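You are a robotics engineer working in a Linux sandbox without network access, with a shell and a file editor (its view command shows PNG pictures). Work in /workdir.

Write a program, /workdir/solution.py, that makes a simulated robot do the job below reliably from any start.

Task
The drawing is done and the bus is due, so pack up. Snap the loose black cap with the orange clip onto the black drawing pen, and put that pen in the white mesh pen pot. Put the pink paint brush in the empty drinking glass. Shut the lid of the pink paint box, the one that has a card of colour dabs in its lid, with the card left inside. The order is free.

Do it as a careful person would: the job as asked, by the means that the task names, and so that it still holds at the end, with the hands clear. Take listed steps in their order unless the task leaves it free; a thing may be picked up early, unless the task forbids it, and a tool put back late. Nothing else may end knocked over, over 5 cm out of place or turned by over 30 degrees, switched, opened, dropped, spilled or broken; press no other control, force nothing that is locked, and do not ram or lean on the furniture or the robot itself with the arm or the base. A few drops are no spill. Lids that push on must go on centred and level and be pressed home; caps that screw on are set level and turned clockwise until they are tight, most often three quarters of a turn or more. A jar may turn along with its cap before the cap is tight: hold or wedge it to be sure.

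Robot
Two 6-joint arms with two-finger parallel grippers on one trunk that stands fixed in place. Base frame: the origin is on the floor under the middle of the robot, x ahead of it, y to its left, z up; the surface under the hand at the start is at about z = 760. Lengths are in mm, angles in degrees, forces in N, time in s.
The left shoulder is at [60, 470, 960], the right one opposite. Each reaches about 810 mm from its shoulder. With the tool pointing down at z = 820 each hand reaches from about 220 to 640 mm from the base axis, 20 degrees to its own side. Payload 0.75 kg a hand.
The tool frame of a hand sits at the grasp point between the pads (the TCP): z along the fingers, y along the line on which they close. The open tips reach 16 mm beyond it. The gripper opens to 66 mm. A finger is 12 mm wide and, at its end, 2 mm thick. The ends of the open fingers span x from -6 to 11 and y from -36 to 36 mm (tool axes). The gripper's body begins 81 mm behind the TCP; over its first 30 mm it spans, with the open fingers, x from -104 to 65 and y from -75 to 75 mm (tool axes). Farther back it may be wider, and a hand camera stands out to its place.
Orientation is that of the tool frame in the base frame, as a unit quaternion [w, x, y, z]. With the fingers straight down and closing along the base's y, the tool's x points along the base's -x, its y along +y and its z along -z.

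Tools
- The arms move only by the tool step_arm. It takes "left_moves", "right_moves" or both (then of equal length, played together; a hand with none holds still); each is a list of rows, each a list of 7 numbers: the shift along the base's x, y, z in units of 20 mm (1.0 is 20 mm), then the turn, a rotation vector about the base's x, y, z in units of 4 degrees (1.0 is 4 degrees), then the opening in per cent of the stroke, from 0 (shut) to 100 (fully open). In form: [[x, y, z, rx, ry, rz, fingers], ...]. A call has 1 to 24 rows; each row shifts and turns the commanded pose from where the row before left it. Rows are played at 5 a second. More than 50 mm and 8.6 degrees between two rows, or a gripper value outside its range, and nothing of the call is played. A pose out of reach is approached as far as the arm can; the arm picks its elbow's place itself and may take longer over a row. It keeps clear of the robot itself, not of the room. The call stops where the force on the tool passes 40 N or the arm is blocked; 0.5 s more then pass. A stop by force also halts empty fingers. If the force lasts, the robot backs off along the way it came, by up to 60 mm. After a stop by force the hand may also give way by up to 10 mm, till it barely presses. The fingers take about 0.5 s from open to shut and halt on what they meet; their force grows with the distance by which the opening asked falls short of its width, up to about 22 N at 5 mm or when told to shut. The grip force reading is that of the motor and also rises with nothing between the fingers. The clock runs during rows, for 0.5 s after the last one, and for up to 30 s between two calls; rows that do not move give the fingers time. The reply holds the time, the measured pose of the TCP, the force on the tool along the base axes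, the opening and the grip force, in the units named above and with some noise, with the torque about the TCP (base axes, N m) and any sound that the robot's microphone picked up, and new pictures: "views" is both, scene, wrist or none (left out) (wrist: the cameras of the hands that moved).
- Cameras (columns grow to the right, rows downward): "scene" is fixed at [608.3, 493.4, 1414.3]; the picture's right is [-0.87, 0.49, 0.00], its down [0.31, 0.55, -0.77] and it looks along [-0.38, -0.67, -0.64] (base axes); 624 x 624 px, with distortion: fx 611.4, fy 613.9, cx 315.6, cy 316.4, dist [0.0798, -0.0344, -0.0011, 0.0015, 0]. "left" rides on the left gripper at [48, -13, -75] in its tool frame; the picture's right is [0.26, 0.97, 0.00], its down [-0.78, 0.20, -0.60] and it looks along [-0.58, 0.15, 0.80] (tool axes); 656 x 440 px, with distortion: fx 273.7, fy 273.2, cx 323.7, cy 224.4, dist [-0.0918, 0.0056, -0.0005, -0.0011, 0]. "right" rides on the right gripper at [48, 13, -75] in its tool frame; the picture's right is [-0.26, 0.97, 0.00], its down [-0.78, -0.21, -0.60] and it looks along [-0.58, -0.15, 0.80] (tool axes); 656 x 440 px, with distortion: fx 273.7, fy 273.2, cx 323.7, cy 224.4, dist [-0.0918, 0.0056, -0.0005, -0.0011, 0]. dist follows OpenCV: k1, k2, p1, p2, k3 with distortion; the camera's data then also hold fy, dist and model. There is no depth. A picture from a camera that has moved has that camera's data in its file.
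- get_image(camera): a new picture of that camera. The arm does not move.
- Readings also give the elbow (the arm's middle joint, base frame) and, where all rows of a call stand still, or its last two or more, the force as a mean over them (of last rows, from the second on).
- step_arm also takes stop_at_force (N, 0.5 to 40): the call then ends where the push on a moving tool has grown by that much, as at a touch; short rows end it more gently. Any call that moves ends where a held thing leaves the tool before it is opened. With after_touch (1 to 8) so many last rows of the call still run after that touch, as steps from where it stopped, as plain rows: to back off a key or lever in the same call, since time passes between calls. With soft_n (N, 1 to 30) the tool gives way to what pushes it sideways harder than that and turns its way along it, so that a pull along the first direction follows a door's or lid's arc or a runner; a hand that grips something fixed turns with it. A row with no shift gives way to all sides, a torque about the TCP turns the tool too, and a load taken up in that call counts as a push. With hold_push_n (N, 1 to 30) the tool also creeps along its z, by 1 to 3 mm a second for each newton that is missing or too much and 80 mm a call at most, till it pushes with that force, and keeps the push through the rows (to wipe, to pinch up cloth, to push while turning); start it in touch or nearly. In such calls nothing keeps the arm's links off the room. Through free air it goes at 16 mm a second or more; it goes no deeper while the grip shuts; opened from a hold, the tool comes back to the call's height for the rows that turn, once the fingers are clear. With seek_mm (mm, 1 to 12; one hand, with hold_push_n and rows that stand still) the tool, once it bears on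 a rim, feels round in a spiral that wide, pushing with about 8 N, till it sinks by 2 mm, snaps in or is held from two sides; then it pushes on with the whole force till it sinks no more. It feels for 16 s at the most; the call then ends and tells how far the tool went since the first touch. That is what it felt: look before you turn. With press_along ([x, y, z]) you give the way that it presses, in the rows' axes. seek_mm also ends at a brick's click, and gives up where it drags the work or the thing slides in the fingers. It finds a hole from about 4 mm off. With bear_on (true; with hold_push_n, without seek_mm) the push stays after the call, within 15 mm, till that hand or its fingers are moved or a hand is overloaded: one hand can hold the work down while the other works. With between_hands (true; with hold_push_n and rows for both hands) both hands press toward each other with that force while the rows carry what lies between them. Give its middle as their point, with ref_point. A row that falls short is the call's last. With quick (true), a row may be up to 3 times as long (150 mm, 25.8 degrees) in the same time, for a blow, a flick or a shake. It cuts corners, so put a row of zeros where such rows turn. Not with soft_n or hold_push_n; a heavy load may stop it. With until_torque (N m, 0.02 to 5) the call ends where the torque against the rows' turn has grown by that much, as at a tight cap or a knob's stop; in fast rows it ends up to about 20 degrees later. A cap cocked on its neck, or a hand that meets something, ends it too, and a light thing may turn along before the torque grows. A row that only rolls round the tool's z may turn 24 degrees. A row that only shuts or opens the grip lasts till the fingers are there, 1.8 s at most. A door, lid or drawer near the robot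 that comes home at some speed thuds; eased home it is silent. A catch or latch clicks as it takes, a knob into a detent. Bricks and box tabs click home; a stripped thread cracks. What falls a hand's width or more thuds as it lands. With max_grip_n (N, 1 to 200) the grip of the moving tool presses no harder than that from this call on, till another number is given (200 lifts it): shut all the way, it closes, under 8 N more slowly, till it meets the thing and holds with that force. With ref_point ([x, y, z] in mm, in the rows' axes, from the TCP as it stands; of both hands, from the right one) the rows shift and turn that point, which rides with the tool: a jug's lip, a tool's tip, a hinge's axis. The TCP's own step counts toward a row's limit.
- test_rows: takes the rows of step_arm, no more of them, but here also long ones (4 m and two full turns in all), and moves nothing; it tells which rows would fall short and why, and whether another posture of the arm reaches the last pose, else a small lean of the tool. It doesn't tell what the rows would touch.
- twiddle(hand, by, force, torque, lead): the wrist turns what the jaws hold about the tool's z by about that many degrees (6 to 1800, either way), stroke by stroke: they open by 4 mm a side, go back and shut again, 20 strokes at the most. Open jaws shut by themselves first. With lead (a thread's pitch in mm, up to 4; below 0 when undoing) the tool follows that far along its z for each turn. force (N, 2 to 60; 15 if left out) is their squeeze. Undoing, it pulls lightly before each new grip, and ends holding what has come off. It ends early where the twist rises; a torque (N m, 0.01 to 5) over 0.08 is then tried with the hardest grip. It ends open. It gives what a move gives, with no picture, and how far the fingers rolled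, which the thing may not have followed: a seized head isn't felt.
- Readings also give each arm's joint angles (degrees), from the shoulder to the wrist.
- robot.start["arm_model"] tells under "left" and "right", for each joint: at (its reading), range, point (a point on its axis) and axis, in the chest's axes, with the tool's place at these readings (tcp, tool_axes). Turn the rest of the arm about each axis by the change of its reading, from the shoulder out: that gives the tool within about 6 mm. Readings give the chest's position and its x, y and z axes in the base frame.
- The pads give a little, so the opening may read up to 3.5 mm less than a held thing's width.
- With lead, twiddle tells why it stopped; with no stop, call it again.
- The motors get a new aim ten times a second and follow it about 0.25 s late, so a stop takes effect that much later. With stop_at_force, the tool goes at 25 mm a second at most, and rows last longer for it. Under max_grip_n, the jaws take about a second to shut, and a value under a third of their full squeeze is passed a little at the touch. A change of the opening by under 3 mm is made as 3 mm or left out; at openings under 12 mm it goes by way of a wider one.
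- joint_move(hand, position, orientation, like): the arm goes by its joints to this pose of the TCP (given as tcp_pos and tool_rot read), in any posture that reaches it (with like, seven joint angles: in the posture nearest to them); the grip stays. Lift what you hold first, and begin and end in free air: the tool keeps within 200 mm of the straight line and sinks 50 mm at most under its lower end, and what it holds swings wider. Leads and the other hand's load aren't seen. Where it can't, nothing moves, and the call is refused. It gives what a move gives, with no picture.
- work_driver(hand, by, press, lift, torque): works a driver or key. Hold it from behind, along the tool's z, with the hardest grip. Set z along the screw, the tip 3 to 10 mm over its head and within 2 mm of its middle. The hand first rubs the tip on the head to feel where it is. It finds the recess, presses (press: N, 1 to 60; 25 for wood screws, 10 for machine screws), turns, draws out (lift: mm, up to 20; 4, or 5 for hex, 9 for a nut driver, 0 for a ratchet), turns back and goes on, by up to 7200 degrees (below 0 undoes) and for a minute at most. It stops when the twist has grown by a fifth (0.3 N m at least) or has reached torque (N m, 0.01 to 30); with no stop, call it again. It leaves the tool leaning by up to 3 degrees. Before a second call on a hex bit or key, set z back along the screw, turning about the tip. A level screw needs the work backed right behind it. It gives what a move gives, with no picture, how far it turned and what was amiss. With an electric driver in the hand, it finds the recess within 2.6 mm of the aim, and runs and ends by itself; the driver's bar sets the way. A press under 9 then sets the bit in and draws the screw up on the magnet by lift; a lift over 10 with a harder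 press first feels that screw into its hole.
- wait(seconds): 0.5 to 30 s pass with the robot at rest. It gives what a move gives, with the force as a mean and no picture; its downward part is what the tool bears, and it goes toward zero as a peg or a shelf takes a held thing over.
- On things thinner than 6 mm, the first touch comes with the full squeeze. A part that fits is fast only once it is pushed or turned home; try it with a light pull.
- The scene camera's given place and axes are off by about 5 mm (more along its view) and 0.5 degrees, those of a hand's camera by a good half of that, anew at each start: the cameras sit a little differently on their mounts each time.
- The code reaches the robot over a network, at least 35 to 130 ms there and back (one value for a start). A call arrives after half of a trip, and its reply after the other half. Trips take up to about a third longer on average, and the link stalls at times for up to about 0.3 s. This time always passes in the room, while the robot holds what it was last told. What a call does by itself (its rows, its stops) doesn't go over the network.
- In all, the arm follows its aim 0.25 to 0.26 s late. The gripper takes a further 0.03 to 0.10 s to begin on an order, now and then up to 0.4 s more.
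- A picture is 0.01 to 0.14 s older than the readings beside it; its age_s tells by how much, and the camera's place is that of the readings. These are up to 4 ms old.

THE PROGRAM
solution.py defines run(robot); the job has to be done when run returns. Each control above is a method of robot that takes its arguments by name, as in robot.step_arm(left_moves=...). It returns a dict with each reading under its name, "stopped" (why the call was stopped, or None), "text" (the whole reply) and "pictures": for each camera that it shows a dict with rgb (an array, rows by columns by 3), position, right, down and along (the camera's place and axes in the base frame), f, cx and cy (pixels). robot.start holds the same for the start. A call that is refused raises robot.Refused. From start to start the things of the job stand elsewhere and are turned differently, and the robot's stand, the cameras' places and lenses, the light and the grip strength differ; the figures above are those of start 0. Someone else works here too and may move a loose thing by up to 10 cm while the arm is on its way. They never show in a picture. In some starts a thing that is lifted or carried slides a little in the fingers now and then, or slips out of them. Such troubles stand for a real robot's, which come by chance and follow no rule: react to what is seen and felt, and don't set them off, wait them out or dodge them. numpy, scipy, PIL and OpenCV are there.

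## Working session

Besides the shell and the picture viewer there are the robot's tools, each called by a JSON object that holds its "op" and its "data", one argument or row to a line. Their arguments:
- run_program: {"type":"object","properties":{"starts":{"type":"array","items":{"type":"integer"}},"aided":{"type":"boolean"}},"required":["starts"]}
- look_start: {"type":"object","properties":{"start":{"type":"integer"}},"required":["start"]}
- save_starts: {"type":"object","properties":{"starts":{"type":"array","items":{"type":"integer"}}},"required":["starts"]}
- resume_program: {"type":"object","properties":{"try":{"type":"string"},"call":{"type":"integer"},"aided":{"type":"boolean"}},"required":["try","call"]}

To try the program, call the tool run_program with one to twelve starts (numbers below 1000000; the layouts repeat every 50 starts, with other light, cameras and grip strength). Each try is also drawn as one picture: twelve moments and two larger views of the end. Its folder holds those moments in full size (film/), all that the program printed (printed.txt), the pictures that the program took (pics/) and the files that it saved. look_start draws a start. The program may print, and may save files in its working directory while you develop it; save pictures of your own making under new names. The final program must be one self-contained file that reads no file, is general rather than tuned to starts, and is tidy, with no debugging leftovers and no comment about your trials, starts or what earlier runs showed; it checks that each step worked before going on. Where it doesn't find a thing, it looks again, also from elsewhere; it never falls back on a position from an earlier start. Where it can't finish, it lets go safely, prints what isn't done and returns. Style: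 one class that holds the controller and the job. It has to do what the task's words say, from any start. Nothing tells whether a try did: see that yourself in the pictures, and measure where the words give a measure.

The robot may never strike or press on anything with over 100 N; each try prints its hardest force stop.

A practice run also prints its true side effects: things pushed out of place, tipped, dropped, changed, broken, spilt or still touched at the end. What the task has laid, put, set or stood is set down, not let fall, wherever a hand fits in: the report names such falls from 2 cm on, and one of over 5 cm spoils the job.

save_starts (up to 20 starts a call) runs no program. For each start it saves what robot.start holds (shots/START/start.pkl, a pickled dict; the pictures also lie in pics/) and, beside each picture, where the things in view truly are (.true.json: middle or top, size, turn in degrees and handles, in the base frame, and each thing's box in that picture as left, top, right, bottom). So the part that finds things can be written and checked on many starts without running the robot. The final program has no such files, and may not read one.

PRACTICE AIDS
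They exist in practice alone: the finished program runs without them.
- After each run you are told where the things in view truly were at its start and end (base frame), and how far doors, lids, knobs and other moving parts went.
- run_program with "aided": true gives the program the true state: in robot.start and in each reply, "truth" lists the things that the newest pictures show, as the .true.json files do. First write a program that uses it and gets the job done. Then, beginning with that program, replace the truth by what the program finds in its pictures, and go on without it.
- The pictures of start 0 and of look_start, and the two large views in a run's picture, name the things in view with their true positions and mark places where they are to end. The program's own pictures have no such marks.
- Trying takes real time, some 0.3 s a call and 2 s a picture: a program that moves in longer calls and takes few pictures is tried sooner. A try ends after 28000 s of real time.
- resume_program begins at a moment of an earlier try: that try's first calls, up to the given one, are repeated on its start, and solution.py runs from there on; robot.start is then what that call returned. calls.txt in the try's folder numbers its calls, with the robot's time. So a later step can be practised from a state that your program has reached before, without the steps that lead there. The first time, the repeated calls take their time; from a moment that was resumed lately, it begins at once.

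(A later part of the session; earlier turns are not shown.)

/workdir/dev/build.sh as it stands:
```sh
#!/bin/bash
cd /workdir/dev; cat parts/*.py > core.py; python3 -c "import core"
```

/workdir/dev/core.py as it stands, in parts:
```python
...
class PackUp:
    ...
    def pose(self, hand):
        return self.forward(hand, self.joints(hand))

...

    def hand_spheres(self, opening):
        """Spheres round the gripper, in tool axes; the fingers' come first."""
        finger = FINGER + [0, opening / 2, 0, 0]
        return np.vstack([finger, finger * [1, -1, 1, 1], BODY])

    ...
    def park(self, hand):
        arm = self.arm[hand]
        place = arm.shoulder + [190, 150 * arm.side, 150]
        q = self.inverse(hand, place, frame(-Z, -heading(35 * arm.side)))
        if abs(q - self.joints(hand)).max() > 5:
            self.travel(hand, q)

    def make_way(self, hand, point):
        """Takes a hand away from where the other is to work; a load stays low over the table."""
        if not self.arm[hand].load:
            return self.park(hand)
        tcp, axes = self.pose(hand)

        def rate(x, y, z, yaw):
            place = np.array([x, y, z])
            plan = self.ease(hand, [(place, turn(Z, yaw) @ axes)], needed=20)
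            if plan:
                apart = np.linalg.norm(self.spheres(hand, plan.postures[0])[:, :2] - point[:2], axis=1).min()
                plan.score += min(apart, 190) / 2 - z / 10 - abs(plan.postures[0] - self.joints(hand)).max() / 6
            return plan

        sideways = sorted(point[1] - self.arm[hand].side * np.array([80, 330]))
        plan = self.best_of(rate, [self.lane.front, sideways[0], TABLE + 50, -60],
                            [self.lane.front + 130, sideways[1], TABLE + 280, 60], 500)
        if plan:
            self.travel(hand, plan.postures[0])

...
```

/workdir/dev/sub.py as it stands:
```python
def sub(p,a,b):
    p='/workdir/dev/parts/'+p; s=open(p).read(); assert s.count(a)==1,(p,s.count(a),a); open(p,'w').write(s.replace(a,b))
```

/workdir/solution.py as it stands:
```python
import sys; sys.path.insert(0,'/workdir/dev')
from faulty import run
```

```bash
cd /workdir; sed -n 1180,1545p dev/core.py
```

```text
    def fit_rod(self, name, views, poses, start, spread, expected=False):
        """The best of the ends and axes that poses() makes from values near a start."""
        def scores(values):
            return self.rod_scores(name, views, *poses(values), expected)

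        values = self.narrow_down(scores, start, spread)
        ends, axes = poses(values)
        return Record(name=name, end=ends[0], axes=axes[0], score=scores(values)[0], sure=False)

    def locate_rod(self, name, views, low, high):
        """Poses at which views show a slim thing on the table, lying or (the cap) standing, the best first."""
        kind = RODS[name]
        colour, first, last, stand_off = kind.mark
        anchor = np.array([stand_off, 0, (first + last) / 2])
        views = [self.without_hidden(view) for view in views]
        found = []
        for standing in (True, False) if name == "cap" else (False,):
            def poses(values):
                """From x and y of the mark's middle, the heading, and the roll about the thing's axis."""
                tilt = np.full(len(values), 0 if standing else 90)
                axes = Rotation.from_euler("ZYZ", np.c_[values[:, 2], tilt, values[:, 3]], degrees=True).as_matrix()
                ends = np.c_[values[:, :2] - (axes @ anchor)[:, :2],
                             np.full(len(values), TABLE + (0 if standing else kind.radius))]
                return ends, axes

            rolls = range(60, 360, 60) if stand_off and not standing else (0,)
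            seeds = self.mark_spots(name, views, low, high, TABLE + (anchor[2] if standing else kind.radius))
            tries = np.array([[*seed, yaw, roll] for seed in seeds for yaw in range(0, 360, 3) for roll in rolls])
            scores = self.rod_scores(name, views, *poses(tries)).reshape(len(seeds), -1)
            for best in np.argsort(-scores.max(1))[:4]:
                start = tries.reshape(len(seeds), -1, 4)[best, scores[best].argmax()]
                if not stand_off:  # the spot may lie anywhere along the thing
                    slid = np.array([start + [*slide * heading(start[2])[:2], way, 0]
                                     for slide in range(-130, 131, 2) for way in (0, 180)])
                    start = slid[self.rod_scores(name, views, *poses(slid)).argmax()]
                spread = [2, 2, 20, 0] if standing else [2, 2, 200 / kind.length, 25 * (stand_off > 0)]
                found.append(self.fit_rod(name, views, poses, start, spread))
        return sorted(found, key=lambda rod: -rod.score)

    def without_hidden(self, view):
        """A view in which the table behind the vessels and the box counts as not seen."""
        solids = []
        for angle, thickness in ((self.box.lid, LID_THICK), (0, -BOX_HEIGHT)):
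            hinge, axes = self.lid_frame(self.box, angle)
            corners = itertools.product((3, -LID_LENGTH - 3), (-BOX_HALF[1] - 3, BOX_HALF[1] + 3), (0, thickness))
            solids.append(hinge + np.array(list(corners)) @ axes.T)
        for name, vessel in self.vessels.items():
            kind = VESSELS[name]
            solids.append([vessel.place + radius * heading(angle) + height * Z for angle in range(0, 360, 20)
                           for radius, height in ((kind.foot + 8, 0), (kind.radius + 3, kind.height))])
        mask = view.maps[..., SEEN].copy()
        for points in solids:
            self.cover(view, mask, np.array(points))
        return Record(**{**vars(view), "maps": np.dstack([view.maps[..., :SEEN], mask])})

    def mark_spots(self, name, views, low, high, height):
        """The places at this height where the views agree best on a small spot of the colour of a thing's mark."""
        grid, layers = self.from_above(views, low, high, height, 1.5)
        total = sum(weight for _, weight in layers) + 0.3
        spots = blur(sum(weight * maps[..., RODS[name].mark[0]] for maps, weight in layers) / total, 1.2)
        spots -= 1.5 * blur(spots, 8)
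        local = (grid - self.box.place) @ turn(Z, self.box.yaw)
        spots[(abs(local[..., :2]) < BOX_HALF).all(-1)] = -1
        brush = self.rods.get("brush")
        if brush and name != "brush" and brush.score > RODS["brush"].sure:
            spots[self.rod_distance(brush, grid * [1, 1, 0] + TABLE * Z) < 9] = -1
        seeds = []
        for _ in range(24):
            row, column = np.unravel_index(spots.argmax(), spots.shape)
            seeds.append(grid[row, column, :2])
            spots[max(row - 12, 0):row + 13, max(column - 12, 0):column + 13] = -1
        return seeds

    def close_views(self, point, facing=np.zeros(3)):
        """Pictures of a point from near by and not from behind, by an empty hand if one gets there."""
        hands = sorted(HANDS, key=lambda hand: np.linalg.norm(point - self.arm[hand].shoulder)
                       + 400 * bool(self.arm[hand].load))
        views = []
        for (*distances, behind), hand in itertools.product(((140, 230, 0.1), (230, 330, 0.1), (140, 280, 0.6)), hands):
            if len(views) < 2:
                self.make_way(self.other(hand), point)
                views += self.look_at(hand, point, distances, 3,
                                      lambda sight: sight[2] < -0.6 and sight @ facing < behind)
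        return views

    def find_vessel(self, name):
        """Looks closely at where a vessel was last seen and, if it is gone, all over the table.

        Gives the last views.
        """
        guess = self.vessels.get(name)
        for _ in range(5):
            if not guess:
                self.vessels.pop(name, None)
                guess = self.locate_vessel(name, self.survey(), *self.work_area())
            views = self.close_views(guess.place + VESSELS[name].height * Z)
            if not views:
                raise Trouble("no hand gets a view of the %s" % name)
            found = self.locate_vessel(name, views, guess.place - 120, guess.place + 120)
            if found.score < 0.2:
                guess = None
                continue
            moved = np.linalg.norm(found.place - guess.place) > 20
            self.vessels[name] = guess = found
            if not moved and found.score > 0.24:
                return views
        raise Trouble("the %s was not found" % name)

    def guesses(self, name):
        """Where to look for a slim thing and from which side: where it was last seen, then wherever surveys suggest."""
        if name in self.rods:
            for side in (self.clip_side(self.rods[name]), Y - Z / 2, -Y - Z / 2):
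                yield self.rods[name], side
        for _ in range(2):
            for rod in self.locate_rod(name, self.survey(), *self.work_area())[:3]:
                yield rod, self.clip_side(rod)

    @staticmethod
    def clip_side(rod):
        """The way that a slim thing's clip faces, if it has one and has been seen."""
        return rod.axes[:, 0] * (rod.score > 0 and RODS[rod.name].mark[3] > 0)

    def find_rod(self, name):
        """Looks closely at one guess after another, and follows up what seems to be a slim thing."""
        kind = RODS[name]
        if name in self.rods and self.rods[name].sure:
            return self.rods[name]
        for guess, side in self.guesses(name):
            for _ in range(3):
                place = self.middle(guess)
                views = self.close_views(place, side)
                if not views:
                    break
                for vessel in list(self.vessels):
                    if vessel not in self.stood.values() and self.vessel_moved(vessel, views):
                        self.find_vessel(vessel)
                found = self.locate_rod(name, views, place - 170, place + 170)[0]
                if found.score > kind.sure and np.linalg.norm(self.middle(found) - place) < 30:
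                    self.rods[name], found.sure = found, True
                    self.stood.pop(name, None)
                    return found
                if found.score < max(0.6 * kind.sure, guess.score * (np.linalg.norm(found.end - guess.end) < 10)):
                    break
                guess, side = found, self.clip_side(found)
        self.rods.pop(name, None)
        raise Trouble("the %s was not found" % name)

    def rod_moved(self, rod, view):
        """Whether a view shows that a slim thing is no longer where it was found on the table."""
        def poses(values):
            return rod.end + np.c_[values, np.zeros(len(values))], np.tile(rod.axes, (len(values), 1, 1))

        seen = self.fit_rod(rod.name, [view], poses, [0, 0], [1, 1], True)
        return self.alarm(rod.name, seen.score < 0.06 or np.linalg.norm(seen.end - rod.end) > 4.5)

    def streak_in(self, vessel_name, views):
        """How clearly views show a streak from a vessel's floor to its rim: dark in the pot, pink in the glass."""
        place, kind = self.vessels[vessel_name].place, VESSELS[vessel_name]
        images = [np.dstack([-2.5 * blur(view.maps[..., TONE], 1) if vessel_name == "pot"
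                             else 2 * view.maps[..., PINK], view.maps[..., SEEN]]) for view in views]

        def scores(values):
            """From the bearings of its foot and of where it leans on the rim, and how far out the foot is."""
            foot, rim = (place + np.c_[reach * np.cos(angle), reach * np.sin(angle), 0 * angle + height]
                         for angle, reach, height in ((values[:, 0], values[:, 2], kind.floor),
                                                      (values[:, 1], kind.rim - 6, kind.height)))
            spine = np.linspace(foot, rim, 12, axis=1)
            total, count = 0, 4
            for view, image in zip(views, images):
                across = np.cross(rim - foot, foot - view.place)[:, None]
                across *= 9 / np.linalg.norm(across, axis=2, keepdims=True)
                left, middle, right = (self.sample(view, image, spine + side * across) for side in (-1, 0, 1))
                seen = (left * middle * right)[..., 1]
                total += (seen * np.clip(middle - np.maximum(left, right), -0.5, 1)[..., 0]).sum(1)
                count += seen.sum(1)
            return total / count

        tries = self.random.uniform(0, [2 * np.pi, 2 * np.pi, kind.foot], (10000, 3))
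        return scores(self.narrow_down(scores, tries[scores(tries).argmax()], [0.1, 0.05, 2]))[0]

    def fit_load(self, hand, views):
        """How views show a hand's load to lie between the pads; most likely it has hardly moved."""
        load, (tcp, axes) = self.arm[hand].load, self.pose(hand)
        axis = load.axes[:, 2]
        along = (PAD - load.end) @ axis

        def poses(values):
            """From the slide along the load, its shifts across and towards a pad, and its swivel."""
            swivel = Rotation.from_rotvec(values[:, 3:4] * Y, degrees=True).as_matrix()
            pivot = load.end * [1, 0, 1] + along * axis + values[:, 1:3] @ [np.cross(Y, axis), Y]
            ends = pivot - (along + values[:, :1]) * (swivel @ axis)
            return tcp + ends @ axes.T, axes @ swivel @ load.axes

        def scores(values):
            """The last value is the other hand's error of calibration, towards a pad."""
            ends, turned = poses(values)
            change, error = values[:, :4], values[:, 4:]
            total = -0.3 * (np.log1p((change / [2, 1.5, 0.5, 3]) ** 2) + (change / [15, 5, 1.5, 40]) ** 2).sum(1)
            for view in views:
                other = view.camera != hand
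                outline, outline_most, mark, mark_most = self.rod_evidence(
                    load.name, [view], ends + other * error * axes[:, 1], turned)
                total += outline - 0.2 * outline_most
                total += (RODS[load.name].telling if other else 5) * (mark - 0.15 * mark_most)
            return total - 0.5 * (error[:, 0] / 3) ** 2

        spreads = np.array([[1.5, 1, 0.5, 2.5, 3], [4, 2, 0.5, 6, 3], [12, 5, 0.5, 18, 3], [4, 2, 0.5, 60, 3]])
        tries = self.random.normal(size=(6000, 5)) * np.tile(spreads, (1500, 1))
        values = np.vstack([self.narrow_down(scores, start, [2, 0.7, 0.4, 1.5, 1])
                            for start in tries[np.argsort(-scores(tries))[:3]]])
        best = scores(values).argmax()
        ends, turned = poses(values)
        return Record(name=load.name, end=ends[best], axes=turned[best], score=scores(values)[best])

    def measure_load(self, hand, views):
        """Notes how a load lies between the pads, as views show it; tells whether they do so clearly.

        The hand's own camera looks too nearly along the pads to tell by itself.
        """
        if all(view.camera == hand for view in views):
            return False
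        seen = self.fit_load(hand, views)
        if seen.score > 0:
            self.arm[hand].load = self.as_load(seen, *self.pose(hand))
        return seen.score > 3

    def inspect(self, hand, target):
        """Measures a load with its hand's camera and with the other one, aimed at a point."""
        closing = self.pose(hand)[1][:, 1]
        views = [self.look(hand, hand)]
        for *distances, squareness in ((130, 210, 0.65), (130, 300, 0.4), (250, 450, 0.3)):
            views += self.look_at(self.other(hand), target, distances, 2, shown=hand,
                                  accept=lambda sight: sight[2] < -0.25 and abs(sight @ closing) > squareness)
            if self.measure_load(hand, views) or len(views) > 4:
                break

    # ------------------------------------------------------- taking and giving

    @staticmethod
    def grasp_load(name, grasps, choice, along, slant):
        """A slim thing in tool axes, at the best place of the pads. Three numbers
        from 0 to 1 choose one of the grasps and the values within its ranges."""
        alongs, slants = grasps[min(int(choice * len(grasps)), len(grasps) - 1)]
        axes = turn(Y, -np.interp(slant, [0, 1], slants))
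        return Record(name=name, end=PAD - np.interp(along, [0, 1], alongs) * axes[:, 2], axes=axes)

    @staticmethod
    def off_the_table(tcp, axes):
        """The nearest place, without a shift towards a pad, at which the open fingers do not reach into the table."""
        corners = np.array([[PAD[0] + x, y * PICK_OPENING / 2, TIP] for x in (-6, 6) for y in (-1, 1)])
        upward = Z - axes[:, 1] * axes[2, 1]
        return tcp + upward / upward[2] * max(0, TABLE - (tcp + corners @ axes.T)[:, 2].min())

    def holder_of(self, name):
        return next((hand for hand, arm in self.arm.items() if arm.load and arm.load.name == name), None)

    def plan_pick(self, hand, rod, grasps):
        """How a hand can take a slim thing off the table; None if it cannot. The pads keep off the cap's clip."""
        axis = rod.axes[:, 2]
        standing = axis[2] > 0.7
        square = rod.axes[:, 1] if standing else np.cross(Z, axis)

        def rate(choice, along, slant, roll, flip):
            load = self.grasp_load(rod.name, grasps, choice, along, slant)
            tcp, axes = self.carrying(load, rod.end, axis, turn(axis, roll + 180 * (flip > 0)) @ square)
            if axes[2, 2] > -0.5:
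                return None
            tcp = self.off_the_table(tcp, axes)
            poses = [(tcp - RETREAT * axes[:, 2], axes), (tcp, axes)]
            plan = self.ease(hand, poses, PICK_OPENING, [rod.name, "table", "arm", "load"])
            if plan:
                plan.score -= abs(roll) / 2 + 5 * abs(slant - 0.5)
            return plan

        for roll in (18, 90) if standing else (18,):
            plan = self.best_of(rate, [0, 0, 0, -roll, -1], [1, 1, 1, roll, 1], 900)
            if plan:
                return plan
        return None

    def pick(self, rod, plan):
        """Takes a slim thing off the table, after a last look at it."""
        hand, (above, (tcp, axes)) = plan.hand, plan.poses
        rod.sure = False
        self.make_way(self.other(hand), tcp)
        if not self.ease(hand, plan.poses, PICK_OPENING, [rod.name, "table"]):
            raise Trouble("the way to the %s is blocked" % rod.name)
        self.grip(hand, PICK_OPENING)
        self.travel(hand, plan.postures[0], 1.5)
        if self.rod_moved(rod, self.look(hand)):
            raise Trouble("the %s is no longer where it was" % rod.name)
        if rod.axes[2, 2] > 0.7:
            self.glide(hand, tcp, axes, step=5, tolerance=1)
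            self.relax(hand)
        else:
            narrow = 2 * RODS[rod.name].radius + 5
            rise = (PICK_OPENING - narrow) / 2 * abs(axes[2, 1])  # of the lower finger, as it closes that far
            self.glide(hand, tcp - 2.2 * Z, axes, step=5)
            self.grip(hand, narrow)
            self.glide(hand, tcp - (2.2 + rise) * Z, axes)
        taken = self.take_hold(hand, rod)
        if taken:
            self.homes.setdefault(rod.name, self.middle(rod))
            del self.rods[rod.name]
        self.glide(hand, *above)
        if not taken:
            raise Trouble("the %s hand missed the %s" % (hand, rod.name))

    def take_hold(self, hand, rod):
        """Shuts the fingers on a slim thing, and opens them again if they do not come to its width."""
        fits = -4.5 < self.grip(hand, 0) - 2 * RODS[rod.name].radius < 3
        if fits:
            self.arm[hand].load, self.arm[hand].passing = self.as_load(rod, *self.pose(hand)), False
            self.relax(hand)
        else:
            self.grip(hand, PICK_OPENING)
        return fits

    def let_go(self, hand, passed_on=False):
        """Opens the fingers and draws them back along themselves."""
        self.relax(hand)
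        if passed_on:
            self.arm[hand].load = None
        else:
            self.write_off(hand)
        self.grip(hand, PICK_OPENING)
        self.back_off(hand)
        if passed_on:
            with contextlib.suppress(Trouble):
                self.park(hand)

    def back_off(self, hand):
        tcp, axes = self.pose(hand)
        self.glide(hand, tcp - RETREAT * axes[:, 2], step=6)

    def set_down(self, hand):
        """Lays a hand's load on a free spot near to where it was taken from. The cap may stand."""
        load = self.arm[hand].load
        kind, home = RODS[load.name], self.homes[load.name]

        def rate(x, y, yaw, tilt, spin):
            standing = load.name == "cap" and tilt < 90
            axis = Z if standing else turn(Z, yaw) @ turn(Y, tilt)[:, 2]
            middle = np.array([x, y, TABLE + abs(axis[2]) * kind.length / 2 + kind.radius * (not standing)])
            tcp, axes = self.carrying(load, middle - axis * kind.length / 2, axis,
                                      turn(axis, spin) @ heading(yaw + 90))
            if axes[2, 2] > -0.4:
                return None
            tcp = self.off_the_table(tcp, axes)
            poses = [(tcp + 35 * Z, axes), (tcp, axes), (tcp - RETREAT * axes[:, 2], axes)]
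            plan = self.ease(hand, poses, PICK_OPENING, ["table", "arm"], 8)
            if plan:
                above = np.c_[middle + 50 * Z + np.outer([-0.4, 0, 0.4], axis * kind.length), np.zeros(3)]
                plan.score += min(self.room_gaps(above, RODS).min(), 90) / 2 - np.linalg.norm(middle - home) / 5
                plan.score -= 30 * abs(axes[2, 1]) + abs(tilt - 90) * (not standing)
            return plan

        plan = self.best_of(rate, [self.lane.front + 20, max(home[1] - 250, self.lane.right + 260), -180, 65, -180],
                            [self.lane.front + 200, home[1] + 250, 180, 115, 180], 4000)
        if not plan:
            raise Trouble("there is no room to set the %s down" % load.name)
        self.make_way(self.other(hand), plan.poses[1][0])
        self.travel(hand, plan.postures[0], 1.5)
        self.glide(hand, *plan.poses[1], step=4)
        self.let_go(hand)
```

```bash
cd /workdir; sed -n 1545,1914p dev/core.py
```

```text
        self.let_go(hand)

    def plan_meeting(self, holder, held, second_load, capping):
        """Postures in which both hands have hold of one slim thing, low over the table.

        To cap the pen, the thing is upright and the second hand comes down along
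        it, closing across the first so that neither part can swivel away. Else
        the second hand comes along its own fingers, open.
        """
        mover = self.other(holder)
        length = RODS[held.name].length

        def rate(x, y, z, yaw, tilt, spin, twist, *grasp):
            axis = turn(Z, yaw) @ turn(Y, tilt)[:, 2]
            end = np.array([x, y, z + abs(axis[2]) * length / 2]) - axis * length / 2
            closing = turn(axis, spin) @ heading(yaw + 90)
            pose = self.carrying(held, end, axis, closing)
            if self.joint_margin(holder, self.inverse(holder, *pose)) < 6:
                return None
            skew = 0.45 * (abs(twist) - 90) * capping
            load = second_load(*grasp)
            tcp, axes = self.carrying(load, end, axis,
                                      turn(axis, np.sign(twist) * (90 + skew) if capping else twist) @ closing)
            back = -axis * (CAP_DEPTH + 25) if capping else -axes[:, 2] * RETREAT
            second = self.ease(mover, [(tcp + back, axes), (tcp, axes), (tcp - 0.3 * capping * back, axes)],
                               PICK_OPENING, ["arm"], 15)
            first = second and self.ease(holder, [pose, (pose[0] - RETREAT * pose[1][:, 2], pose[1])],
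                                         PICK_OPENING, ["arm"], 15)
            if not first:
                return None
            gap = min(self.sphere_gap(self.spheres(holder, a, 20, False), self.spheres(mover, b, 20, False))
                      for a, b in itertools.product(first.postures, second.postures[:2]))
            if gap < 6:
                return None
            over_box = np.clip(y - self.box.place[1] + 140, 0, 100)
            score = (first.score + second.score + min(gap, 18) - (z - TABLE) / 12 - over_box / 15 - abs(skew) / 8
                     - capping * (180 - tilt) / 2.5 - max(self.lane.front + 50 - x, 0) / 5)
            return Record(score=score, holder=first, mover=second, load=load)

        low = [self.lane.front - 10, -120, TABLE + 25, -180, 155 if capping else 40, -180, -180, 0, 0, 0]
        high = [self.lane.front + 110, 150, TABLE + 200, 180, 180 if capping else 140, 180, 180, 1, 1, 1]
        return self.best_of(rate, low, high, 9000)

    def hand_over(self, giver, grasps):
        """Passes a load to the other hand, which takes it by one of these grasps."""
        taker, name = self.other(giver), self.arm[giver].load.name
        if grasps and self.arm[taker].load:
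            self.set_down(taker)
        plan = grasps and self.plan_meeting(giver, self.arm[giver].load,
                                            lambda *grasp: self.grasp_load(name, grasps, *grasp), False)
        if not plan:
            self.set_down(giver)
            raise Trouble("the hands cannot meet to pass the %s on" % name)
        self.park(taker)
        self.travel(giver, plan.holder.postures[0])
        self.relax(giver)
        self.inspect(giver, plan.mover.poses[1][0])
        rod = self.held(giver)
        tcp, axes = self.carrying(plan.load, rod.end, rod.axes[:, 2], plan.mover.poses[1][1][:, 1])
        self.grip(taker, PICK_OPENING)
        self.travel(taker, self.inverse(taker, tcp - RETREAT * axes[:, 2], axes), 1.5)
        self.glide(taker, tcp, axes, step=5, tolerance=1)
        self.relax(taker)
        if not self.take_hold(taker, rod):
            self.back_off(taker)
            raise Trouble("the %s hand missed the %s" % (taker, name))
        self.let_go(giver, passed_on=True)

    def fetch(self, name, grasps):
        """Gets a slim thing into a hand, by one of the grasps given for that hand; tells which hand.

        If need be, it is first taken otherwise, and passed on or laid in the open.
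        """
        if not self.holder_of(name):
            rod = self.find_rod(name)
            ways = [(hand, grasps[hand], False) for hand in grasps]
            ways += [(self.other(hand), PASSING_GRASPS.get(name), True) for hand in grasps if grasps[hand]]
            ways += [(hand, ANY_GRASPS[name], True) for hand in HANDS]
            for hand, choice, passing in ways:
                plan = choice and self.plan_pick(hand, rod, choice)
                if plan:
                    break
            else:
                rod.sure = False
                raise Trouble("no hand reaches the %s" % name)
            if self.arm[hand].load:
                self.set_down(hand)
            self.pick(rod, plan)
            self.arm[hand].passing = passing
        hand = self.holder_of(name)
        if self.arm[hand].passing or hand not in grasps:
            self.hand_over(hand, grasps.get(self.other(hand)))
        return self.holder_of(name)

    # --------------------------------------------------------------- the job

    def take_stock(self):
        """Calibrates the arms and finds everything."""
        self.find_box()
        self.calibrate()
        views = self.survey()
        for name in VESSELS:
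            vessel = self.locate_vessel(name, views, *self.work_area())
            if vessel.score > 0.22:
                self.vessels[name] = vessel
            else:
                self.find_vessel(name)
        for name in ("brush", "pen", "cap"):
            self.rods[name] = self.locate_rod(name, views, *self.work_area())[0]

    def shut_lid(self):
        """Swings the lid over with shut fingers and presses it home, while the other hand watches the box."""
        hand = min(HANDS, key=lambda hand: np.linalg.norm(self.box.place - self.arm[hand].shoulder))
        box_axes = turn(Z, self.box.yaw)

        def arc(tilt, lean, along, count):
            axes = box_axes @ turn(X, tilt) @ turn(Y, lean) @ frame(-Z, -X)
            lids = [self.lid_frame(self.box, angle) for angle in np.linspace(self.box.lid + 18, 0, count)]
            return [(hinge + lid @ [12 - LID_LENGTH, along, LID_THICK + 1] - axes @ [PAD[0], 0, TIP], axes)
                    for hinge, lid in lids]

        def rate(tilt, lean, along):
            poses = arc(tilt, lean, along, 5)
            plan = self.ease(hand, [(poses[0][0] + 40 * Z, poses[0][1]), *poses], 0, ["box", "arm"])
            if plan:
                plan.score -= abs(tilt) / 10 + abs(lean) / 5 + abs(along) / 4
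            return plan

        plan = self.best_of(rate, [-45, -10, -25], [45, 5, 25], 200)
        plan = plan or self.best_of(rate, [-60, -45, -60], [60, 20, 60], 600)
        if not plan:
            raise Trouble("the lid is out of reach")
        self.park(hand)
        views = self.watch_over(plan, self.box.place + BOX_HEIGHT * Z, 280,
                                lambda sight: sight[2] < -0.5 and sight @ box_axes[:, 0] > 0.1)
        self.check_box(views)
        self.grip(hand, 0)
        self.travel(hand, plan.postures[0])
        self.check_box([self.look(view.camera) for view in views])
        self.heard = ""
        poses = arc(*plan.values, 50)
        swung = self.glide(hand, *poses[0]) and self.follow(hand, [self.inverse(hand, *pose) for pose in poses[1:]])
        for force in range(4, 36, 4):
            if not swung or "click" in self.heard or not self.press({hand: -force * Z}):
                break
        tcp, _ = self.pose(hand)
        self.relax(hand)
        self.glide(hand, tcp + 50 * Z)
        if "click" not in self.heard:
            raise Trouble("the lid did not click shut")
        self.box.lid = 0.0

    def cap_pen(self):
        """Holds the pen nib up in one hand and pushes the cap on with the other."""
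        cap_hand = self.holder_of("cap")
        if not cap_hand:
            loose = self.find_rod("cap")
            hands = sorted(HANDS, key=lambda hand: bool(self.arm[hand].load))
            cap_hand = next((hand for hand in hands if self.plan_pick(hand, loose, GRASPS["cap"])), hands[0])
        pen_hand = self.fetch("pen", {self.other(cap_hand): GRASPS["pen"]})
        self.fetch("cap", {cap_hand: GRASPS["cap"]})
        pen, cap = self.arm[pen_hand], self.arm[cap_hand]
        plan = self.plan_meeting(pen_hand, self.capped(pen.load), lambda *_: self.capped(cap.load), True)
        if not plan:
            self.empty_hands()
            raise Trouble("the hands cannot meet to cap the pen")
        self.make_way(cap_hand, plan.holder.poses[0][0])
        self.travel(pen_hand, plan.holder.postures[0])
        self.relax(pen_hand)
        self.inspect(pen_hand, self.held(pen_hand).end)
        self.heard = ""
        with contextlib.suppress(Slip):
            self.push_cap_on(cap_hand, plan.mover.poses[1][1][:, 1])
        if self.heard.rfind("snap") <= self.heard.rfind("pop"):
            if cap.load:
                self.set_down(cap_hand)  # it may have been pushed askew in the fingers
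            raise Trouble("the cap did not snap on")
        for name in ("cap", "pen"):
            self.homes["capped pen"] = self.homes[name]
            if name in self.rods:
                self.rods["capped pen"] = Record(**vars(self.capped(self.rods.pop(name))), score=0, sure=False)
        for arm in (pen, cap):
            if arm.load:
                arm.load = self.capped(arm.load)
                self.rods.pop("capped pen", None)
        if pen.load and cap.load:
            self.let_go(pen_hand, passed_on=True)

    def push_cap_on(self, hand, closing):
        """Works the cap over the nib and presses harder and harder till it snaps; else draws it off again."""
        holder = self.other(hand)
        if self.work_cap_over(hand, closing):
            for force in range(3, 37, 3):
                push = force * self.held(holder).axes[:, 2]
                mouth = self.cap_mouth(hand)
                astray = mouth[2] > CAP_DEPTH + 11 or np.linalg.norm(mouth[:2]) > 7
                if "snap" in self.heard or astray or not self.press({hand: push, holder: -push}):
                    break
            self.relax(*HANDS)
        if "snap" not in self.heard:
            back = (self.cap_mouth(hand)[2] + 30) * self.held(holder).axes[:, 2]
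            self.glide(hand, self.pose(hand)[0] - back, step=4)

    def cap_mouth(self, hand):
        """Where the mouth of the cap in this hand is, in the axes of the pen in the other."""
        pen = self.held(self.other(hand))
        return (self.held(hand).end - pen.end) @ pen.axes

    def work_cap_over(self, hand, closing):
        """Lowers the cap over the nib, circling it lightly so that it finds its way past the barrel's shoulder.

        Where it sticks, it is lifted and tried a little aside. Tells whether it has got through.
        """
        load, pen = self.arm[hand].load, self.held(self.other(hand))

        def pose_at(depth, aside):
            return self.carrying(load, pen.end + pen.axes @ (aside + depth * Z), -pen.axes[:, 2], closing)

        self.travel(hand, self.inverse(hand, *pose_at(-25, 0)))
        for radius, angle in zip((0, 2, 2, 2, 3, 3, 3), (0, 0, 120, 240, 60, 180, 300)):
            aside = radius * heading(angle)
            self.glide(hand, *pose_at(-7, aside), step=4)
            self.settle(hand, self.inverse(hand, *pose_at(-6, aside)), 0.8, load.end)
            self.glide(hand, *pose_at(4, aside), step=2)
            for top in range(4, 26, 2):
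                depth = self.cap_mouth(hand)[2]
                if depth > 17:
                    return self.glide(hand, *pose_at(CAP_DEPTH - 4, self.cap_mouth(hand) * [0.5, 0.5, 0]), step=2)
                if depth < top - 5:
                    break
                parts = np.arange(1, 25) / 24
                widest = 3 + 0.6 * max(top - depth, 0) * (depth > 6)  # wider if the nib is in but it lags
                spiral = [pose_at(top + 2 * part, aside + radius * heading(1080 * part))
                          for part, radius in zip(parts, widest * (1 - parts if top % 4 else parts))]
                if not self.follow(hand, [self.inverse(hand, *pose) for pose in spiral]):
                    return False
            self.glide(hand, *pose_at(-20, aside), step=4)
        return False

    @staticmethod
    def capped(part):
        """The capped pen that the pen or the cap is to be a part of."""
        length = RODS["cap"].length
        if part.name == "pen":
            return Record(name="capped pen", axes=part.axes, end=part.end - (length - CAP_DEPTH) * part.axes[:, 2])
        return Record(name="capped pen", axes=part.axes * [1, -1, -1], end=part.end + length * part.axes[:, 2])

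    def plan_stow(self, hand, load, name, like=None):
        """How a hand can stand a load in a vessel, leaning towards the rim; None if it cannot.

        With an earlier plan, the new one keeps near to that and clear of the other arm.
        """
        vessel, kind, rod = self.vessels[name], VESSELS[name], RODS[load.name]
        first_down = (PAD - load.end) @ load.axes[:, 2] > rod.length / 2
        depth = kind.height - kind.floor
        ignore = [name, "table"] + ["arm"] * (not like) + ["load"] * (load is not self.arm[hand].load)

        def rate(yaw, lean, spin):
            up = turn(Z, yaw) @ turn(Y, lean)[:, 2]
            span = depth * np.tan(np.radians(lean))
            spare = kind.foot + kind.rim - kind.band - 2 * rod.radius - span
            foot = vessel.place + (kind.floor + 2) * Z - heading(yaw) * (kind.foot - rod.radius - spare / 2)
            closing = turn(up, spin) @ heading(yaw + 90)
            tcp, axes = (self.carrying(load, foot, up, closing) if first_down
                         else self.carrying(load, foot + rod.length * up, -up, closing))
            entry = tcp + vessel.place + (kind.height + 25) * Z - foot
            plan = self.ease(hand, [(entry, axes), (tcp, axes), (tcp - RETREAT * axes[:, 2], axes)],
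                             PICK_OPENING, ignore, 8)
            if not plan:
                return None
            spheres = self.spheres(hand, plan.postures[1], PICK_OPENING, loaded=False)
            outside = np.linalg.norm(spheres[:, :2] - vessel.place[:2], axis=1) - kind.rim
            wall = np.hypot(outside, np.maximum(spheres[:, 2] - TABLE - kind.height, 0))
            gap = (wall - kind.band - spheres[:, 3]).min()
            plan.score += min(gap, 12) - abs(lean - 17) / 2
            return plan if gap > 3 and axes[2, 2] < -0.15 else None

        if like:
            return self.best_of(rate, like.values - [8, 3, 8], like.values + [8, 2, 8], 150)
        return self.best_of(rate, [-180, 6, -180], [180, 22, 180], 1200)

    def stow(self, name, vessel_name):
        """Stands a slim thing in a vessel."""
        views = self.find_vessel(vessel_name)
        if not self.stands_in(name, vessel_name, views):
            hand = self.holder_of(name)
            if hand and not self.plan_stow(hand, self.arm[hand].load, vessel_name):
                self.arm[hand].passing = True
            grasps = {hand: [grasp for grasp in GRASPS[name]
                             if self.plan_stow(hand, self.grasp_load(name, [grasp], 0, 0.5, 0.5), vessel_name)]
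                      for hand in HANDS[::-1]}
            views = self.lower_into(self.fetch(name, grasps), vessel_name)
            if not self.stands_in(name, vessel_name, views):
                raise Trouble("the %s is not seen in the %s" % (name, vessel_name))
        self.rods.pop(name, None)

    def stands_in(self, name, vessel_name, views):
        """Whether a slim thing has left a hand over a vessel and views show it inside."""
        return self.stood.get(name) == vessel_name and self.streak_in(vessel_name, views) > 0.4

    def lower_into(self, hand, name):
        """Stands a hand's load in a vessel, while the other hand watches; gives views of the outcome."""
        arm = self.arm[hand]
        plan = self.plan_stow(hand, arm.load, name)
        if not plan:
            raise Trouble("the %s hand does not reach the %s" % (hand, name))
        rim = self.vessels[name].place + VESSELS[name].height * Z
        self.make_way(hand, rim)
        for inspected in (False, True):
            views = self.watch_over(plan, rim + 20 * Z, 200, lambda sight: -0.85 < sight[2] < -0.4)
            cameras = [view.camera for view in views] + [hand]
            if not inspected:
                self.travel(hand, plan.postures[0])
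            views = [self.look(camera, hand) for camera in cameras]
            if self.vessel_moved(name, views):
                raise Trouble("the %s has been moved" % name)
            if inspected or self.measure_load(hand, views):
                break
            self.inspect(hand, self.middle(self.held(hand)))
        plan = self.plan_stow(hand, arm.load, name, plan)
        if not plan:
            raise Trouble("the %s has turned in the fingers" % arm.load.name)
        entry, bottom, _ = plan.poses
        self.glide(hand, *entry, tolerance=1.5)
        lowered = self.glide(hand, *bottom, step=5, tolerance=1.5)
        if not lowered or self.vessel_moved(name, [self.look(camera) for camera in cameras]):
            self.glide(hand, *entry, step=5)
            raise Trouble("the %s did not go into the %s" % (arm.load.name, name))
        self.let_go(hand)
        return [self.look(camera) for camera in cameras]

    def empty_hands(self):
        for hand in HANDS:
            if self.arm[hand].load:
                self.set_down(hand)

    def attempt(self, step, *things):
        """Repeats a step, which starts from however things stand, till it has worked; tells whether it has."""
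        troubles = collections.Counter()
        while sum(troubles.values()) < 10 and max(troubles.values(), default=0) < 5:
            try:
                step(*things)
                return True
            except (Trouble, self.robot.Refused) as trouble:
                print("Trouble:", trouble)
                troubles[str(trouble)] += 1
                for arm in self.arm.values():
                    arm.adrift |= not isinstance(trouble, Trouble)
        return False

    def achieve(self, title, step, *things):
        """Does a part of the job, or else says so and puts down what the hands hold; tells which."""
        done = self.attempt(step, *things)
        if not done:
            print("Not done:", title)
            self.attempt(self.empty_hands)
        return done

    def work(self):
        if self.achieve("the whole job", self.take_stock):
            self.achieve("shutting the paint box", self.shut_lid)
            if self.achieve("capping the pen and putting it in the pot", self.cap_pen):
                self.achieve("putting the pen in the pot", self.stow, "capped pen", "pot")
            self.achieve("putting the brush in the glass", self.stow, "brush", "glass")
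        for hand in HANDS:
            self.attempt(self.park, hand)


def run(robot):
    PackUp(robot).work()
```

```bash
cd /workdir; awk 'length>120{print FILENAME": "FNR": "length}' dev/core.py; python3 - <<'E'
import ast,re,collections
src=open('/workdir/dev/core.py').read(); t=ast.parse(src)
words=collections.Counter(re.findall(r'[A-Za-z_]\w*',src))
for n in ast.walk(t):
    if isinstance(n,ast.FunctionDef):
        if words[n.name]<2: print('unused def',n.name)
        st={x.id for x in ast.walk(n) if isinstance(x,ast.Name) and isinstance(x.ctx,ast.Store)}|{a.arg for a in n.args.args}
        ld={x.id for x in ast.walk(n) if isinstance(x,ast.Name) and isinstance(x.ctx,ast.Load)}
        u=st-ld-{'_'}
        if u: print(n.name,u)
for n in t.body:
    if isinstance(n,ast.Assign):
        for x in ast.walk(n.targets[0]):
            if isinstance(x,ast.Name) and words[x.id]<2: print('unused const',x.id)
E
grep -nE 'open\(|pickle|truth|/workdir|start [0-9]|trial|run [0-9]' dev/core.py; cp dev/core.py solution.py; cp -r dev/parts dev/parts_v9
```

```text
unused def __init__
hand_spheres {'self'}
make_way {'tcp'}
locate_rod {'colour'}
```

```bash
cd /workdir/dev; python3 - <<'E'
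from sub import sub
import glob
def where(s): return [f.split('/')[-1] for f in glob.glob('parts/*.py') if s in open(f).read()][0]
a='''    def hand_spheres(self, opening):'''
sub(where(a),a,'''    @staticmethod
    def hand_spheres(opening):''')
a='''            return self.park(hand)
        tcp, axes = self.pose(hand)
'''
sub(where(a),a,'''            return self.park(hand)
        _, axes = self.pose(hand)
''')
a='''        colour, first, last, stand_off = kind.mark
        anchor'''
sub(where(a),a,'''        _, first, last, stand_off = kind.mark
        anchor''')
E
bash build.sh; cd ..; cp dev/core.py solution.py; python3 -c "import ast;ast.parse(open('solution.py').read())"; sed -n 88,98p solution.py; rm -rf dev/parts_v9; cp -r dev/parts dev/parts_v9
```

```text
          "brush": [((118, 138), (85, 130)), ((118, 138), (-85, -130))]}
# The same for a hand that takes a thing only to pass it on.
PASSING_GRASPS = {"pen": [((98, 108), (80, 125)), ((98, 108), (-80, -125))],
                  "capped pen": [((60, 76), (60, 120)), ((60, 76), (-60, -120))],
                  "brush": [((55, 70), (55, 100)), ((55, 70), (-55, -100))]}
# The same where a thing is hemmed in, to bring it into the open.
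ANY_GRASPS = {name: [(alongs, (40, 160)), (alongs, (-40, -160))] for name, alongs in
              (("pen", (30, 118)), ("cap", (12, 30)), ("capped pen", (45, 128)), ("brush", (55, 160)))}


class Trouble(Exception):
```

{"op": "run_program", "data": {
  "starts": [30,31,32,33,34]
}}

```text
start 30: the program ran to its end; ended at 885 s after 388 calls; force stops 0; side effects: none; picture: runs/043_start30/film.png
truly, at the start (base frame, mm): black drawing pen middle [480.0, -103.0, 765.0], turned 0.0 degrees; pen pot middle [544.0, -147.0, 809.0], turned 176.0 degrees; round paint brush middle [307.0, -284.0, 763.0], turned 101.0 degrees; drinking glass middle [507.0, -380.0, 813.0], turned -100.0 degrees; new paint box lid middle [489.0, 80.0, 836.0], turned to 112.7 degrees (shut 0.0, open 185.0); new olive paint pan middle [375.0, 74.0, 775.0], turned -90.0 degrees; new sepia paint pan middle [375.0, 55.0, 775.0], turned -90.0 degrees; new umber paint pan middle [375.0, 92.0, 775.0], turned -90.0 degrees; new slate paint pan middle [375.0, 37.0, 775.0], turned -90.0 degrees; new sap green paint pan middle [375.0, 111.0, 775.0], turned -90.0 degrees; new black paint pan middle [375.0, 18.0, 775.0], turned -90.0 degrees; new sienna paint pan middle [375.0, 130.0, 775.0], turned -90.0 degrees; new turquoise paint pan middle [396.0, 74.0, 775.0], turned -90.0 degrees; new mint green paint pan middle [396.0, 55.0, 775.0], turned -90.0 degrees; colour swatch card middle [487.0, 80.0, 834.0], turned -90.0 degrees; new indigo paint pan middle [396.0, 92.0, 775.0], turned -90.0 degrees
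truly, at the end (base frame, mm): black drawing pen middle [563.0, -148.0, 832.0], turned -59.0 degrees; pen pot middle [544.0, -147.0, 809.0], turned 176.0 degrees; round paint brush middle [482.0, -369.0, 859.0], turned 156.0 degrees; drinking glass middle [507.0, -380.0, 813.0], turned -100.0 degrees; new paint box lid middle [398.0, 81.0, 788.0], turned to -0.0 degrees (shut 0.0, open 185.0); rosemary sprig middle [438.0, 444.0, 884.0], turned -91.0 degrees; rosemary sprig middle [441.0, 415.0, 879.0], turned -85.0 degrees; glass water jug middle [459.0, 447.0, 873.0], turned -90.0 degrees; desk lamp plug middle [390.0, -410.0, 772.0], turned -90.0 degrees; desk lamp cord middle [340.0, -532.0, 767.0]; new paint box middle [399.0, 81.0, 771.0], turned -90.0 degrees
truly, parts that move: new paint box lid turns from 0 (shut) to 185 (open) degrees: 112.7 at the start, -0 to 112.7 on the way, -0 at the end; pocket journal cover turns from 0 (shut) to 180 (open) degrees: 180 at the start, 180 to 180 on the way, 180 at the end; top sketchbook page turns from 0 (shut) to 178 (open) degrees: -0 at the start, -0 to -0 on the way, -0 at the end; used paint box lid turns from 0 (shut) to 185 (open) degrees: 183.2 at the start, 183.2 to 183.2 on the way, 183.2 at the end; desk lamp switch slides from 0 (shut) to 2 (open) mm: -0 at the start, -0 to -0 on the way, -0 at the end
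Trouble: the glass has been moved
Trouble: the glass has been moved

start 31: the program ran to its end; ended at 867 s after 402 calls; force stops 0; side effects: none; picture: runs/043_start31/film.png
truly, at the start (base frame, mm): black drawing pen middle [480.0, -53.0, 765.0], turned 0.0 degrees; pen pot middle [544.0, -76.0, 809.0], turned 0.0 degrees; round paint brush middle [440.0, -226.0, 763.0], turned -105.0 degrees; drinking glass middle [543.0, -225.0, 813.0], turned -167.0 degrees; new paint box lid middle [489.0, 130.0, 836.0], turned to 112.7 degrees (shut 0.0, open 185.0); new black paint pan middle [375.0, 68.0, 775.0], turned -90.0 degrees; new slate paint pan middle [375.0, 87.0, 775.0], turned -90.0 degrees; new sepia paint pan middle [375.0, 105.0, 775.0], turned -90.0 degrees; black pen cap middle [390.0, 29.0, 778.0], turned -90.0 degrees; new olive paint pan middle [375.0, 124.0, 775.0], turned -90.0 degrees; new deep green paint pan middle [396.0, 68.0, 775.0], turned -90.0 degrees; new umber paint pan middle [375.0, 142.0, 775.0], turned -90.0 degrees; new cobalt paint pan middle [396.0, 87.0, 775.0], turned -90.0 degrees; new mint green paint pan middle [396.0, 105.0, 775.0], turned -90.0 degrees; new turquoise paint pan middle [396.0, 124.0, 775.0], turned -90.0 degrees; new sap green paint pan middle [375.0, 161.0, 775.0], turned -90.0 degrees
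truly, at the end (base frame, mm): black drawing pen middle [553.0, -62.0, 831.0], turned 141.0 degrees; pen pot middle [544.0, -76.0, 809.0], turned 0.0 degrees; round paint brush middle [540.0, -329.0, 852.0], turned -33.0 degrees; drinking glass middle [522.0, -317.0, 813.0], turned 178.0 degrees; new paint box lid middle [399.0, 130.0, 788.0], turned to -0.0 degrees (shut 0.0, open 185.0); rosemary sprig middle [438.0, 494.0, 884.0], turned -91.0 degrees; rosemary sprig middle [441.0, 465.0, 879.0], turned -85.0 degrees; desk lamp plug middle [390.0, -360.0, 772.0], turned -90.0 degrees; glass water jug middle [459.0, 497.0, 873.0], turned -90.0 degrees; desk lamp cord middle [340.0, -481.0, 767.0]; new paint box middle [400.0, 130.0, 771.0], turned -90.0 degrees
truly, parts that move: new paint box lid turns from 0 (shut) to 185 (open) degrees: 112.7 at the start, -0 to 112.7 on the way, -0 at the end; pocket journal cover turns from 0 (shut) to 180 (open) degrees: 180 at the start, 180 to 180 on the way, 180 at the end; desk lamp switch slides from 0 (shut) to 2 (open) mm: -0 at the start, -0 to -0 on the way, -0 at the end; top sketchbook page turns from 0 (shut) to 178 (open) degrees: -0 at the start, -0 to -0 on the way, -0 at the end; used paint box lid turns from 0 (shut) to 185 (open) degrees: 183.2 at the start, 183.2 to 183.2 on the way, 183.2 at the end

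start 32: the program ran to its end; ended at 714 s after 326 calls; force stops 0; side effects: none; picture: runs/043_start32/film.png
truly, at the start (base frame, mm): black drawing pen middle [480.0, -103.0, 765.0], turned 0.0 degrees; pen pot middle [560.0, -130.0, 809.0], turned -90.0 degrees; round paint brush middle [396.0, -198.0, 763.0], turned 89.0 degrees; drinking glass middle [538.0, -247.0, 813.0], turned 56.0 degrees; new paint box lid middle [489.0, 80.0, 836.0], turned to 112.7 degrees (shut 0.0, open 185.0); colour swatch card middle [487.0, 80.0, 834.0], turned -90.0 degrees; new umber paint pan middle [375.0, 92.0, 775.0], turned -90.0 degrees; new olive paint pan middle [375.0, 74.0, 775.0], turned -90.0 degrees; new sap green paint pan middle [375.0, 111.0, 775.0], turned -90.0 degrees; new sepia paint pan middle [375.0, 55.0, 775.0], turned -90.0 degrees; new sienna paint pan middle [375.0, 130.0, 775.0], turned -90.0 degrees; new slate paint pan middle [375.0, 37.0, 775.0], turned -90.0 degrees; new indigo paint pan middle [396.0, 92.0, 775.0], turned -90.0 degrees; new turquoise paint pan middle [396.0, 74.0, 775.0], turned -90.0 degrees; new sky blue paint pan middle [396.0, 111.0, 775.0], turned -90.0 degrees; new black paint pan middle [375.0, 18.0, 775.0], turned -90.0 degrees
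truly, at the end (base frame, mm): black drawing pen middle [578.0, -133.0, 832.0], turned -150.0 degrees; pen pot middle [560.0, -130.0, 809.0], turned -90.0 degrees; round paint brush middle [538.0, -226.0, 852.0], turned 91.0 degrees; drinking glass middle [538.0, -247.0, 813.0], turned 56.0 degrees; new paint box lid middle [396.0, 83.0, 788.0], turned to -0.0 degrees (shut 0.0, open 185.0); desk lamp plug middle [390.0, -410.0, 772.0], turned -90.0 degrees; desk lamp cord middle [340.0, -532.0, 767.0]; new paint box middle [397.0, 82.0, 771.0], turned -91.0 degrees
truly, parts that move: new paint box lid turns from 0 (shut) to 185 (open) degrees: 112.7 at the start, -0 to 112.7 on the way, -0 at the end; desk lamp switch slides from 0 (shut) to 2 (open) mm: -0 at the start, -0 to -0 on the way, -0 at the end; pocket journal cover turns from 0 (shut) to 180 (open) degrees: 180 at the start, 180 to 180 on the way, 180 at the end; top sketchbook page turns from 0 (shut) to 178 (open) degrees: -0 at the start, -0 to -0 on the way, -0 at the end; used paint box lid turns from 0 (shut) to 185 (open) degrees: 183.2 at the start, 183.2 to 183.2 on the way, 183.2 at the end

start 33: the program ran to its end; ended at 675 s after 319 calls; force stops 0; side effects: none; picture: runs/043_start33/film.png
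truly, at the start (base frame, mm): black drawing pen middle [480.0, -103.0, 765.0], turned 0.0 degrees; pen pot middle [542.0, -162.0, 809.0], turned 85.0 degrees; round paint brush middle [411.0, -173.0, 763.0], turned 66.0 degrees; drinking glass middle [527.0, -270.0, 813.0], turned -48.0 degrees; new paint box lid middle [489.0, 80.0, 836.0], turned to 112.7 degrees (shut 0.0, open 185.0); new olive paint pan middle [375.0, 74.0, 775.0], turned -90.0 degrees; new sepia paint pan middle [375.0, 55.0, 775.0], turned -90.0 degrees; new umber paint pan middle [375.0, 92.0, 775.0], turned -90.0 degrees; new slate paint pan middle [375.0, 37.0, 775.0], turned -90.0 degrees; new sap green paint pan middle [375.0, 111.0, 775.0], turned -90.0 degrees; new black paint pan middle [375.0, 18.0, 775.0], turned -90.0 degrees; new sienna paint pan middle [375.0, 130.0, 775.0], turned -90.0 degrees; colour swatch card middle [487.0, 80.0, 834.0], turned -90.0 degrees; new turquoise paint pan middle [396.0, 74.0, 775.0], turned -90.0 degrees; new mint green paint pan middle [396.0, 55.0, 775.0], turned -90.0 degrees; new indigo paint pan middle [396.0, 92.0, 775.0], turned -90.0 degrees
truly, at the end (base frame, mm): black drawing pen middle [539.0, -77.0, 822.0], turned 132.0 degrees; pen pot middle [547.0, -84.0, 809.0], turned 84.0 degrees; round paint brush middle [542.0, -256.0, 852.0], turned 47.0 degrees; drinking glass middle [527.0, -270.0, 813.0], turned -48.0 degrees; new paint box lid middle [398.0, 81.0, 788.0], turned to -0.0 degrees (shut 0.0, open 185.0); lime slice middle [418.0, 376.0, 898.0], turned -90.0 degrees; glass water jug middle [459.0, 447.0, 873.0], turned -90.0 degrees; desk lamp plug middle [390.0, -410.0, 772.0], turned -90.0 degrees; desk lamp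 cord middle [340.0, -532.0, 767.0]; new paint box middle [399.0, 81.0, 771.0], turned -90.0 degrees; black pen cap middle [522.0, -59.0, 871.0], turned -52.0 degrees
truly, parts that move: new paint box lid turns from 0 (shut) to 185 (open) degrees: 112.7 at the start, -0 to 112.7 on the way, -0 at the end; desk lamp switch slides from 0 (shut) to 2 (open) mm: -0 at the start, -0 to -0 on the way, -0 at the end; pocket journal cover turns from 0 (shut) to 180 (open) degrees: 180 at the start, 180 to 180 on the way, 180 at the end; used paint box lid turns from 0 (shut) to 185 (open) degrees: 183.2 at the start, 183.2 to 183.2 on the way, 183.2 at the end; top sketchbook page turns from 0 (shut) to 178 (open) degrees: -0 at the start, -0 to -0 on the way, -0 at the end

start 34: the program ran to its end; ended at 731 s after 348 calls; force stops 0; side effects: none; picture: runs/043_start34/film.png
truly, at the start (base frame, mm): black drawing pen middle [530.0, -103.0, 765.0], turned 0.0 degrees; pen pot middle [591.0, -55.0, 809.0], turned -1.0 degrees; round paint brush middle [415.0, -161.0, 763.0], turned -52.0 degrees; drinking glass middle [547.0, -224.0, 813.0], turned -93.0 degrees; new paint box lid middle [539.0, 80.0, 836.0], turned to 112.7 degrees (shut 0.0, open 185.0); black pen cap middle [440.0, -21.0, 778.0], turned -90.0 degrees; new black paint pan middle [425.0, 18.0, 775.0], turned -90.0 degrees; new deep green paint pan middle [446.0, 18.0, 775.0], turned -90.0 degrees; new slate paint pan middle [425.0, 37.0, 775.0], turned -90.0 degrees; new violet paint pan middle [466.0, 18.0, 775.0], turned -90.0 degrees; new cobalt paint pan middle [446.0, 37.0, 775.0], turned -90.0 degrees; new sepia paint pan middle [425.0, 55.0, 775.0], turned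 -90.0 degrees; new apricot paint pan middle [487.0, 18.0, 775.0], turned -90.0 degrees; new scarlet paint pan middle [466.0, 37.0, 775.0], turned -90.0 degrees; new umber paint pan middle [425.0, 92.0, 775.0], turned -90.0 degrees; new olive paint pan middle [425.0, 74.0, 775.0], turned -90.0 degrees
truly, at the end (base frame, mm): black drawing pen middle [581.0, -56.0, 828.0], turned 36.0 degrees; pen pot middle [591.0, -55.0, 809.0], turned -1.0 degrees; round paint brush middle [565.0, -235.0, 852.0], turned -39.0 degrees; drinking glass middle [547.0, -224.0, 813.0], turned -93.0 degrees; new paint box lid middle [447.0, 81.0, 788.0], turned to -0.0 degrees (shut 0.0, open 185.0); rosemary sprig middle [488.0, 444.0, 884.0], turned -91.0 degrees; rosemary sprig middle [491.0, 415.0, 879.0], turned -85.0 degrees; glass water jug middle [509.0, 447.0, 873.0], turned -90.0 degrees; desk lamp plug middle [440.0, -410.0, 772.0], turned -90.0 degrees; desk lamp cord middle [390.0, -532.0, 767.0]
truly, parts that move: new paint box lid turns from 0 (shut) to 185 (open) degrees: 112.7 at the start, -0 to 112.7 on the way, -0 at the end; pocket journal cover turns from 0 (shut) to 180 (open) degrees: 180 at the start, 180 to 180 on the way, 180 at the end; top sketchbook page turns from 0 (shut) to 178 (open) degrees: -0 at the start, -0 to -0 on the way, -0 at the end; used paint box lid turns from 0 (shut) to 185 (open) degrees: 183.2 at the start, 183.2 to 183.2 on the way, 183.2 at the end; desk lamp switch slides from 0 (shut) to 2 (open) mm: -0 at the start, -0 to -0 on the way, -0 at the end
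```

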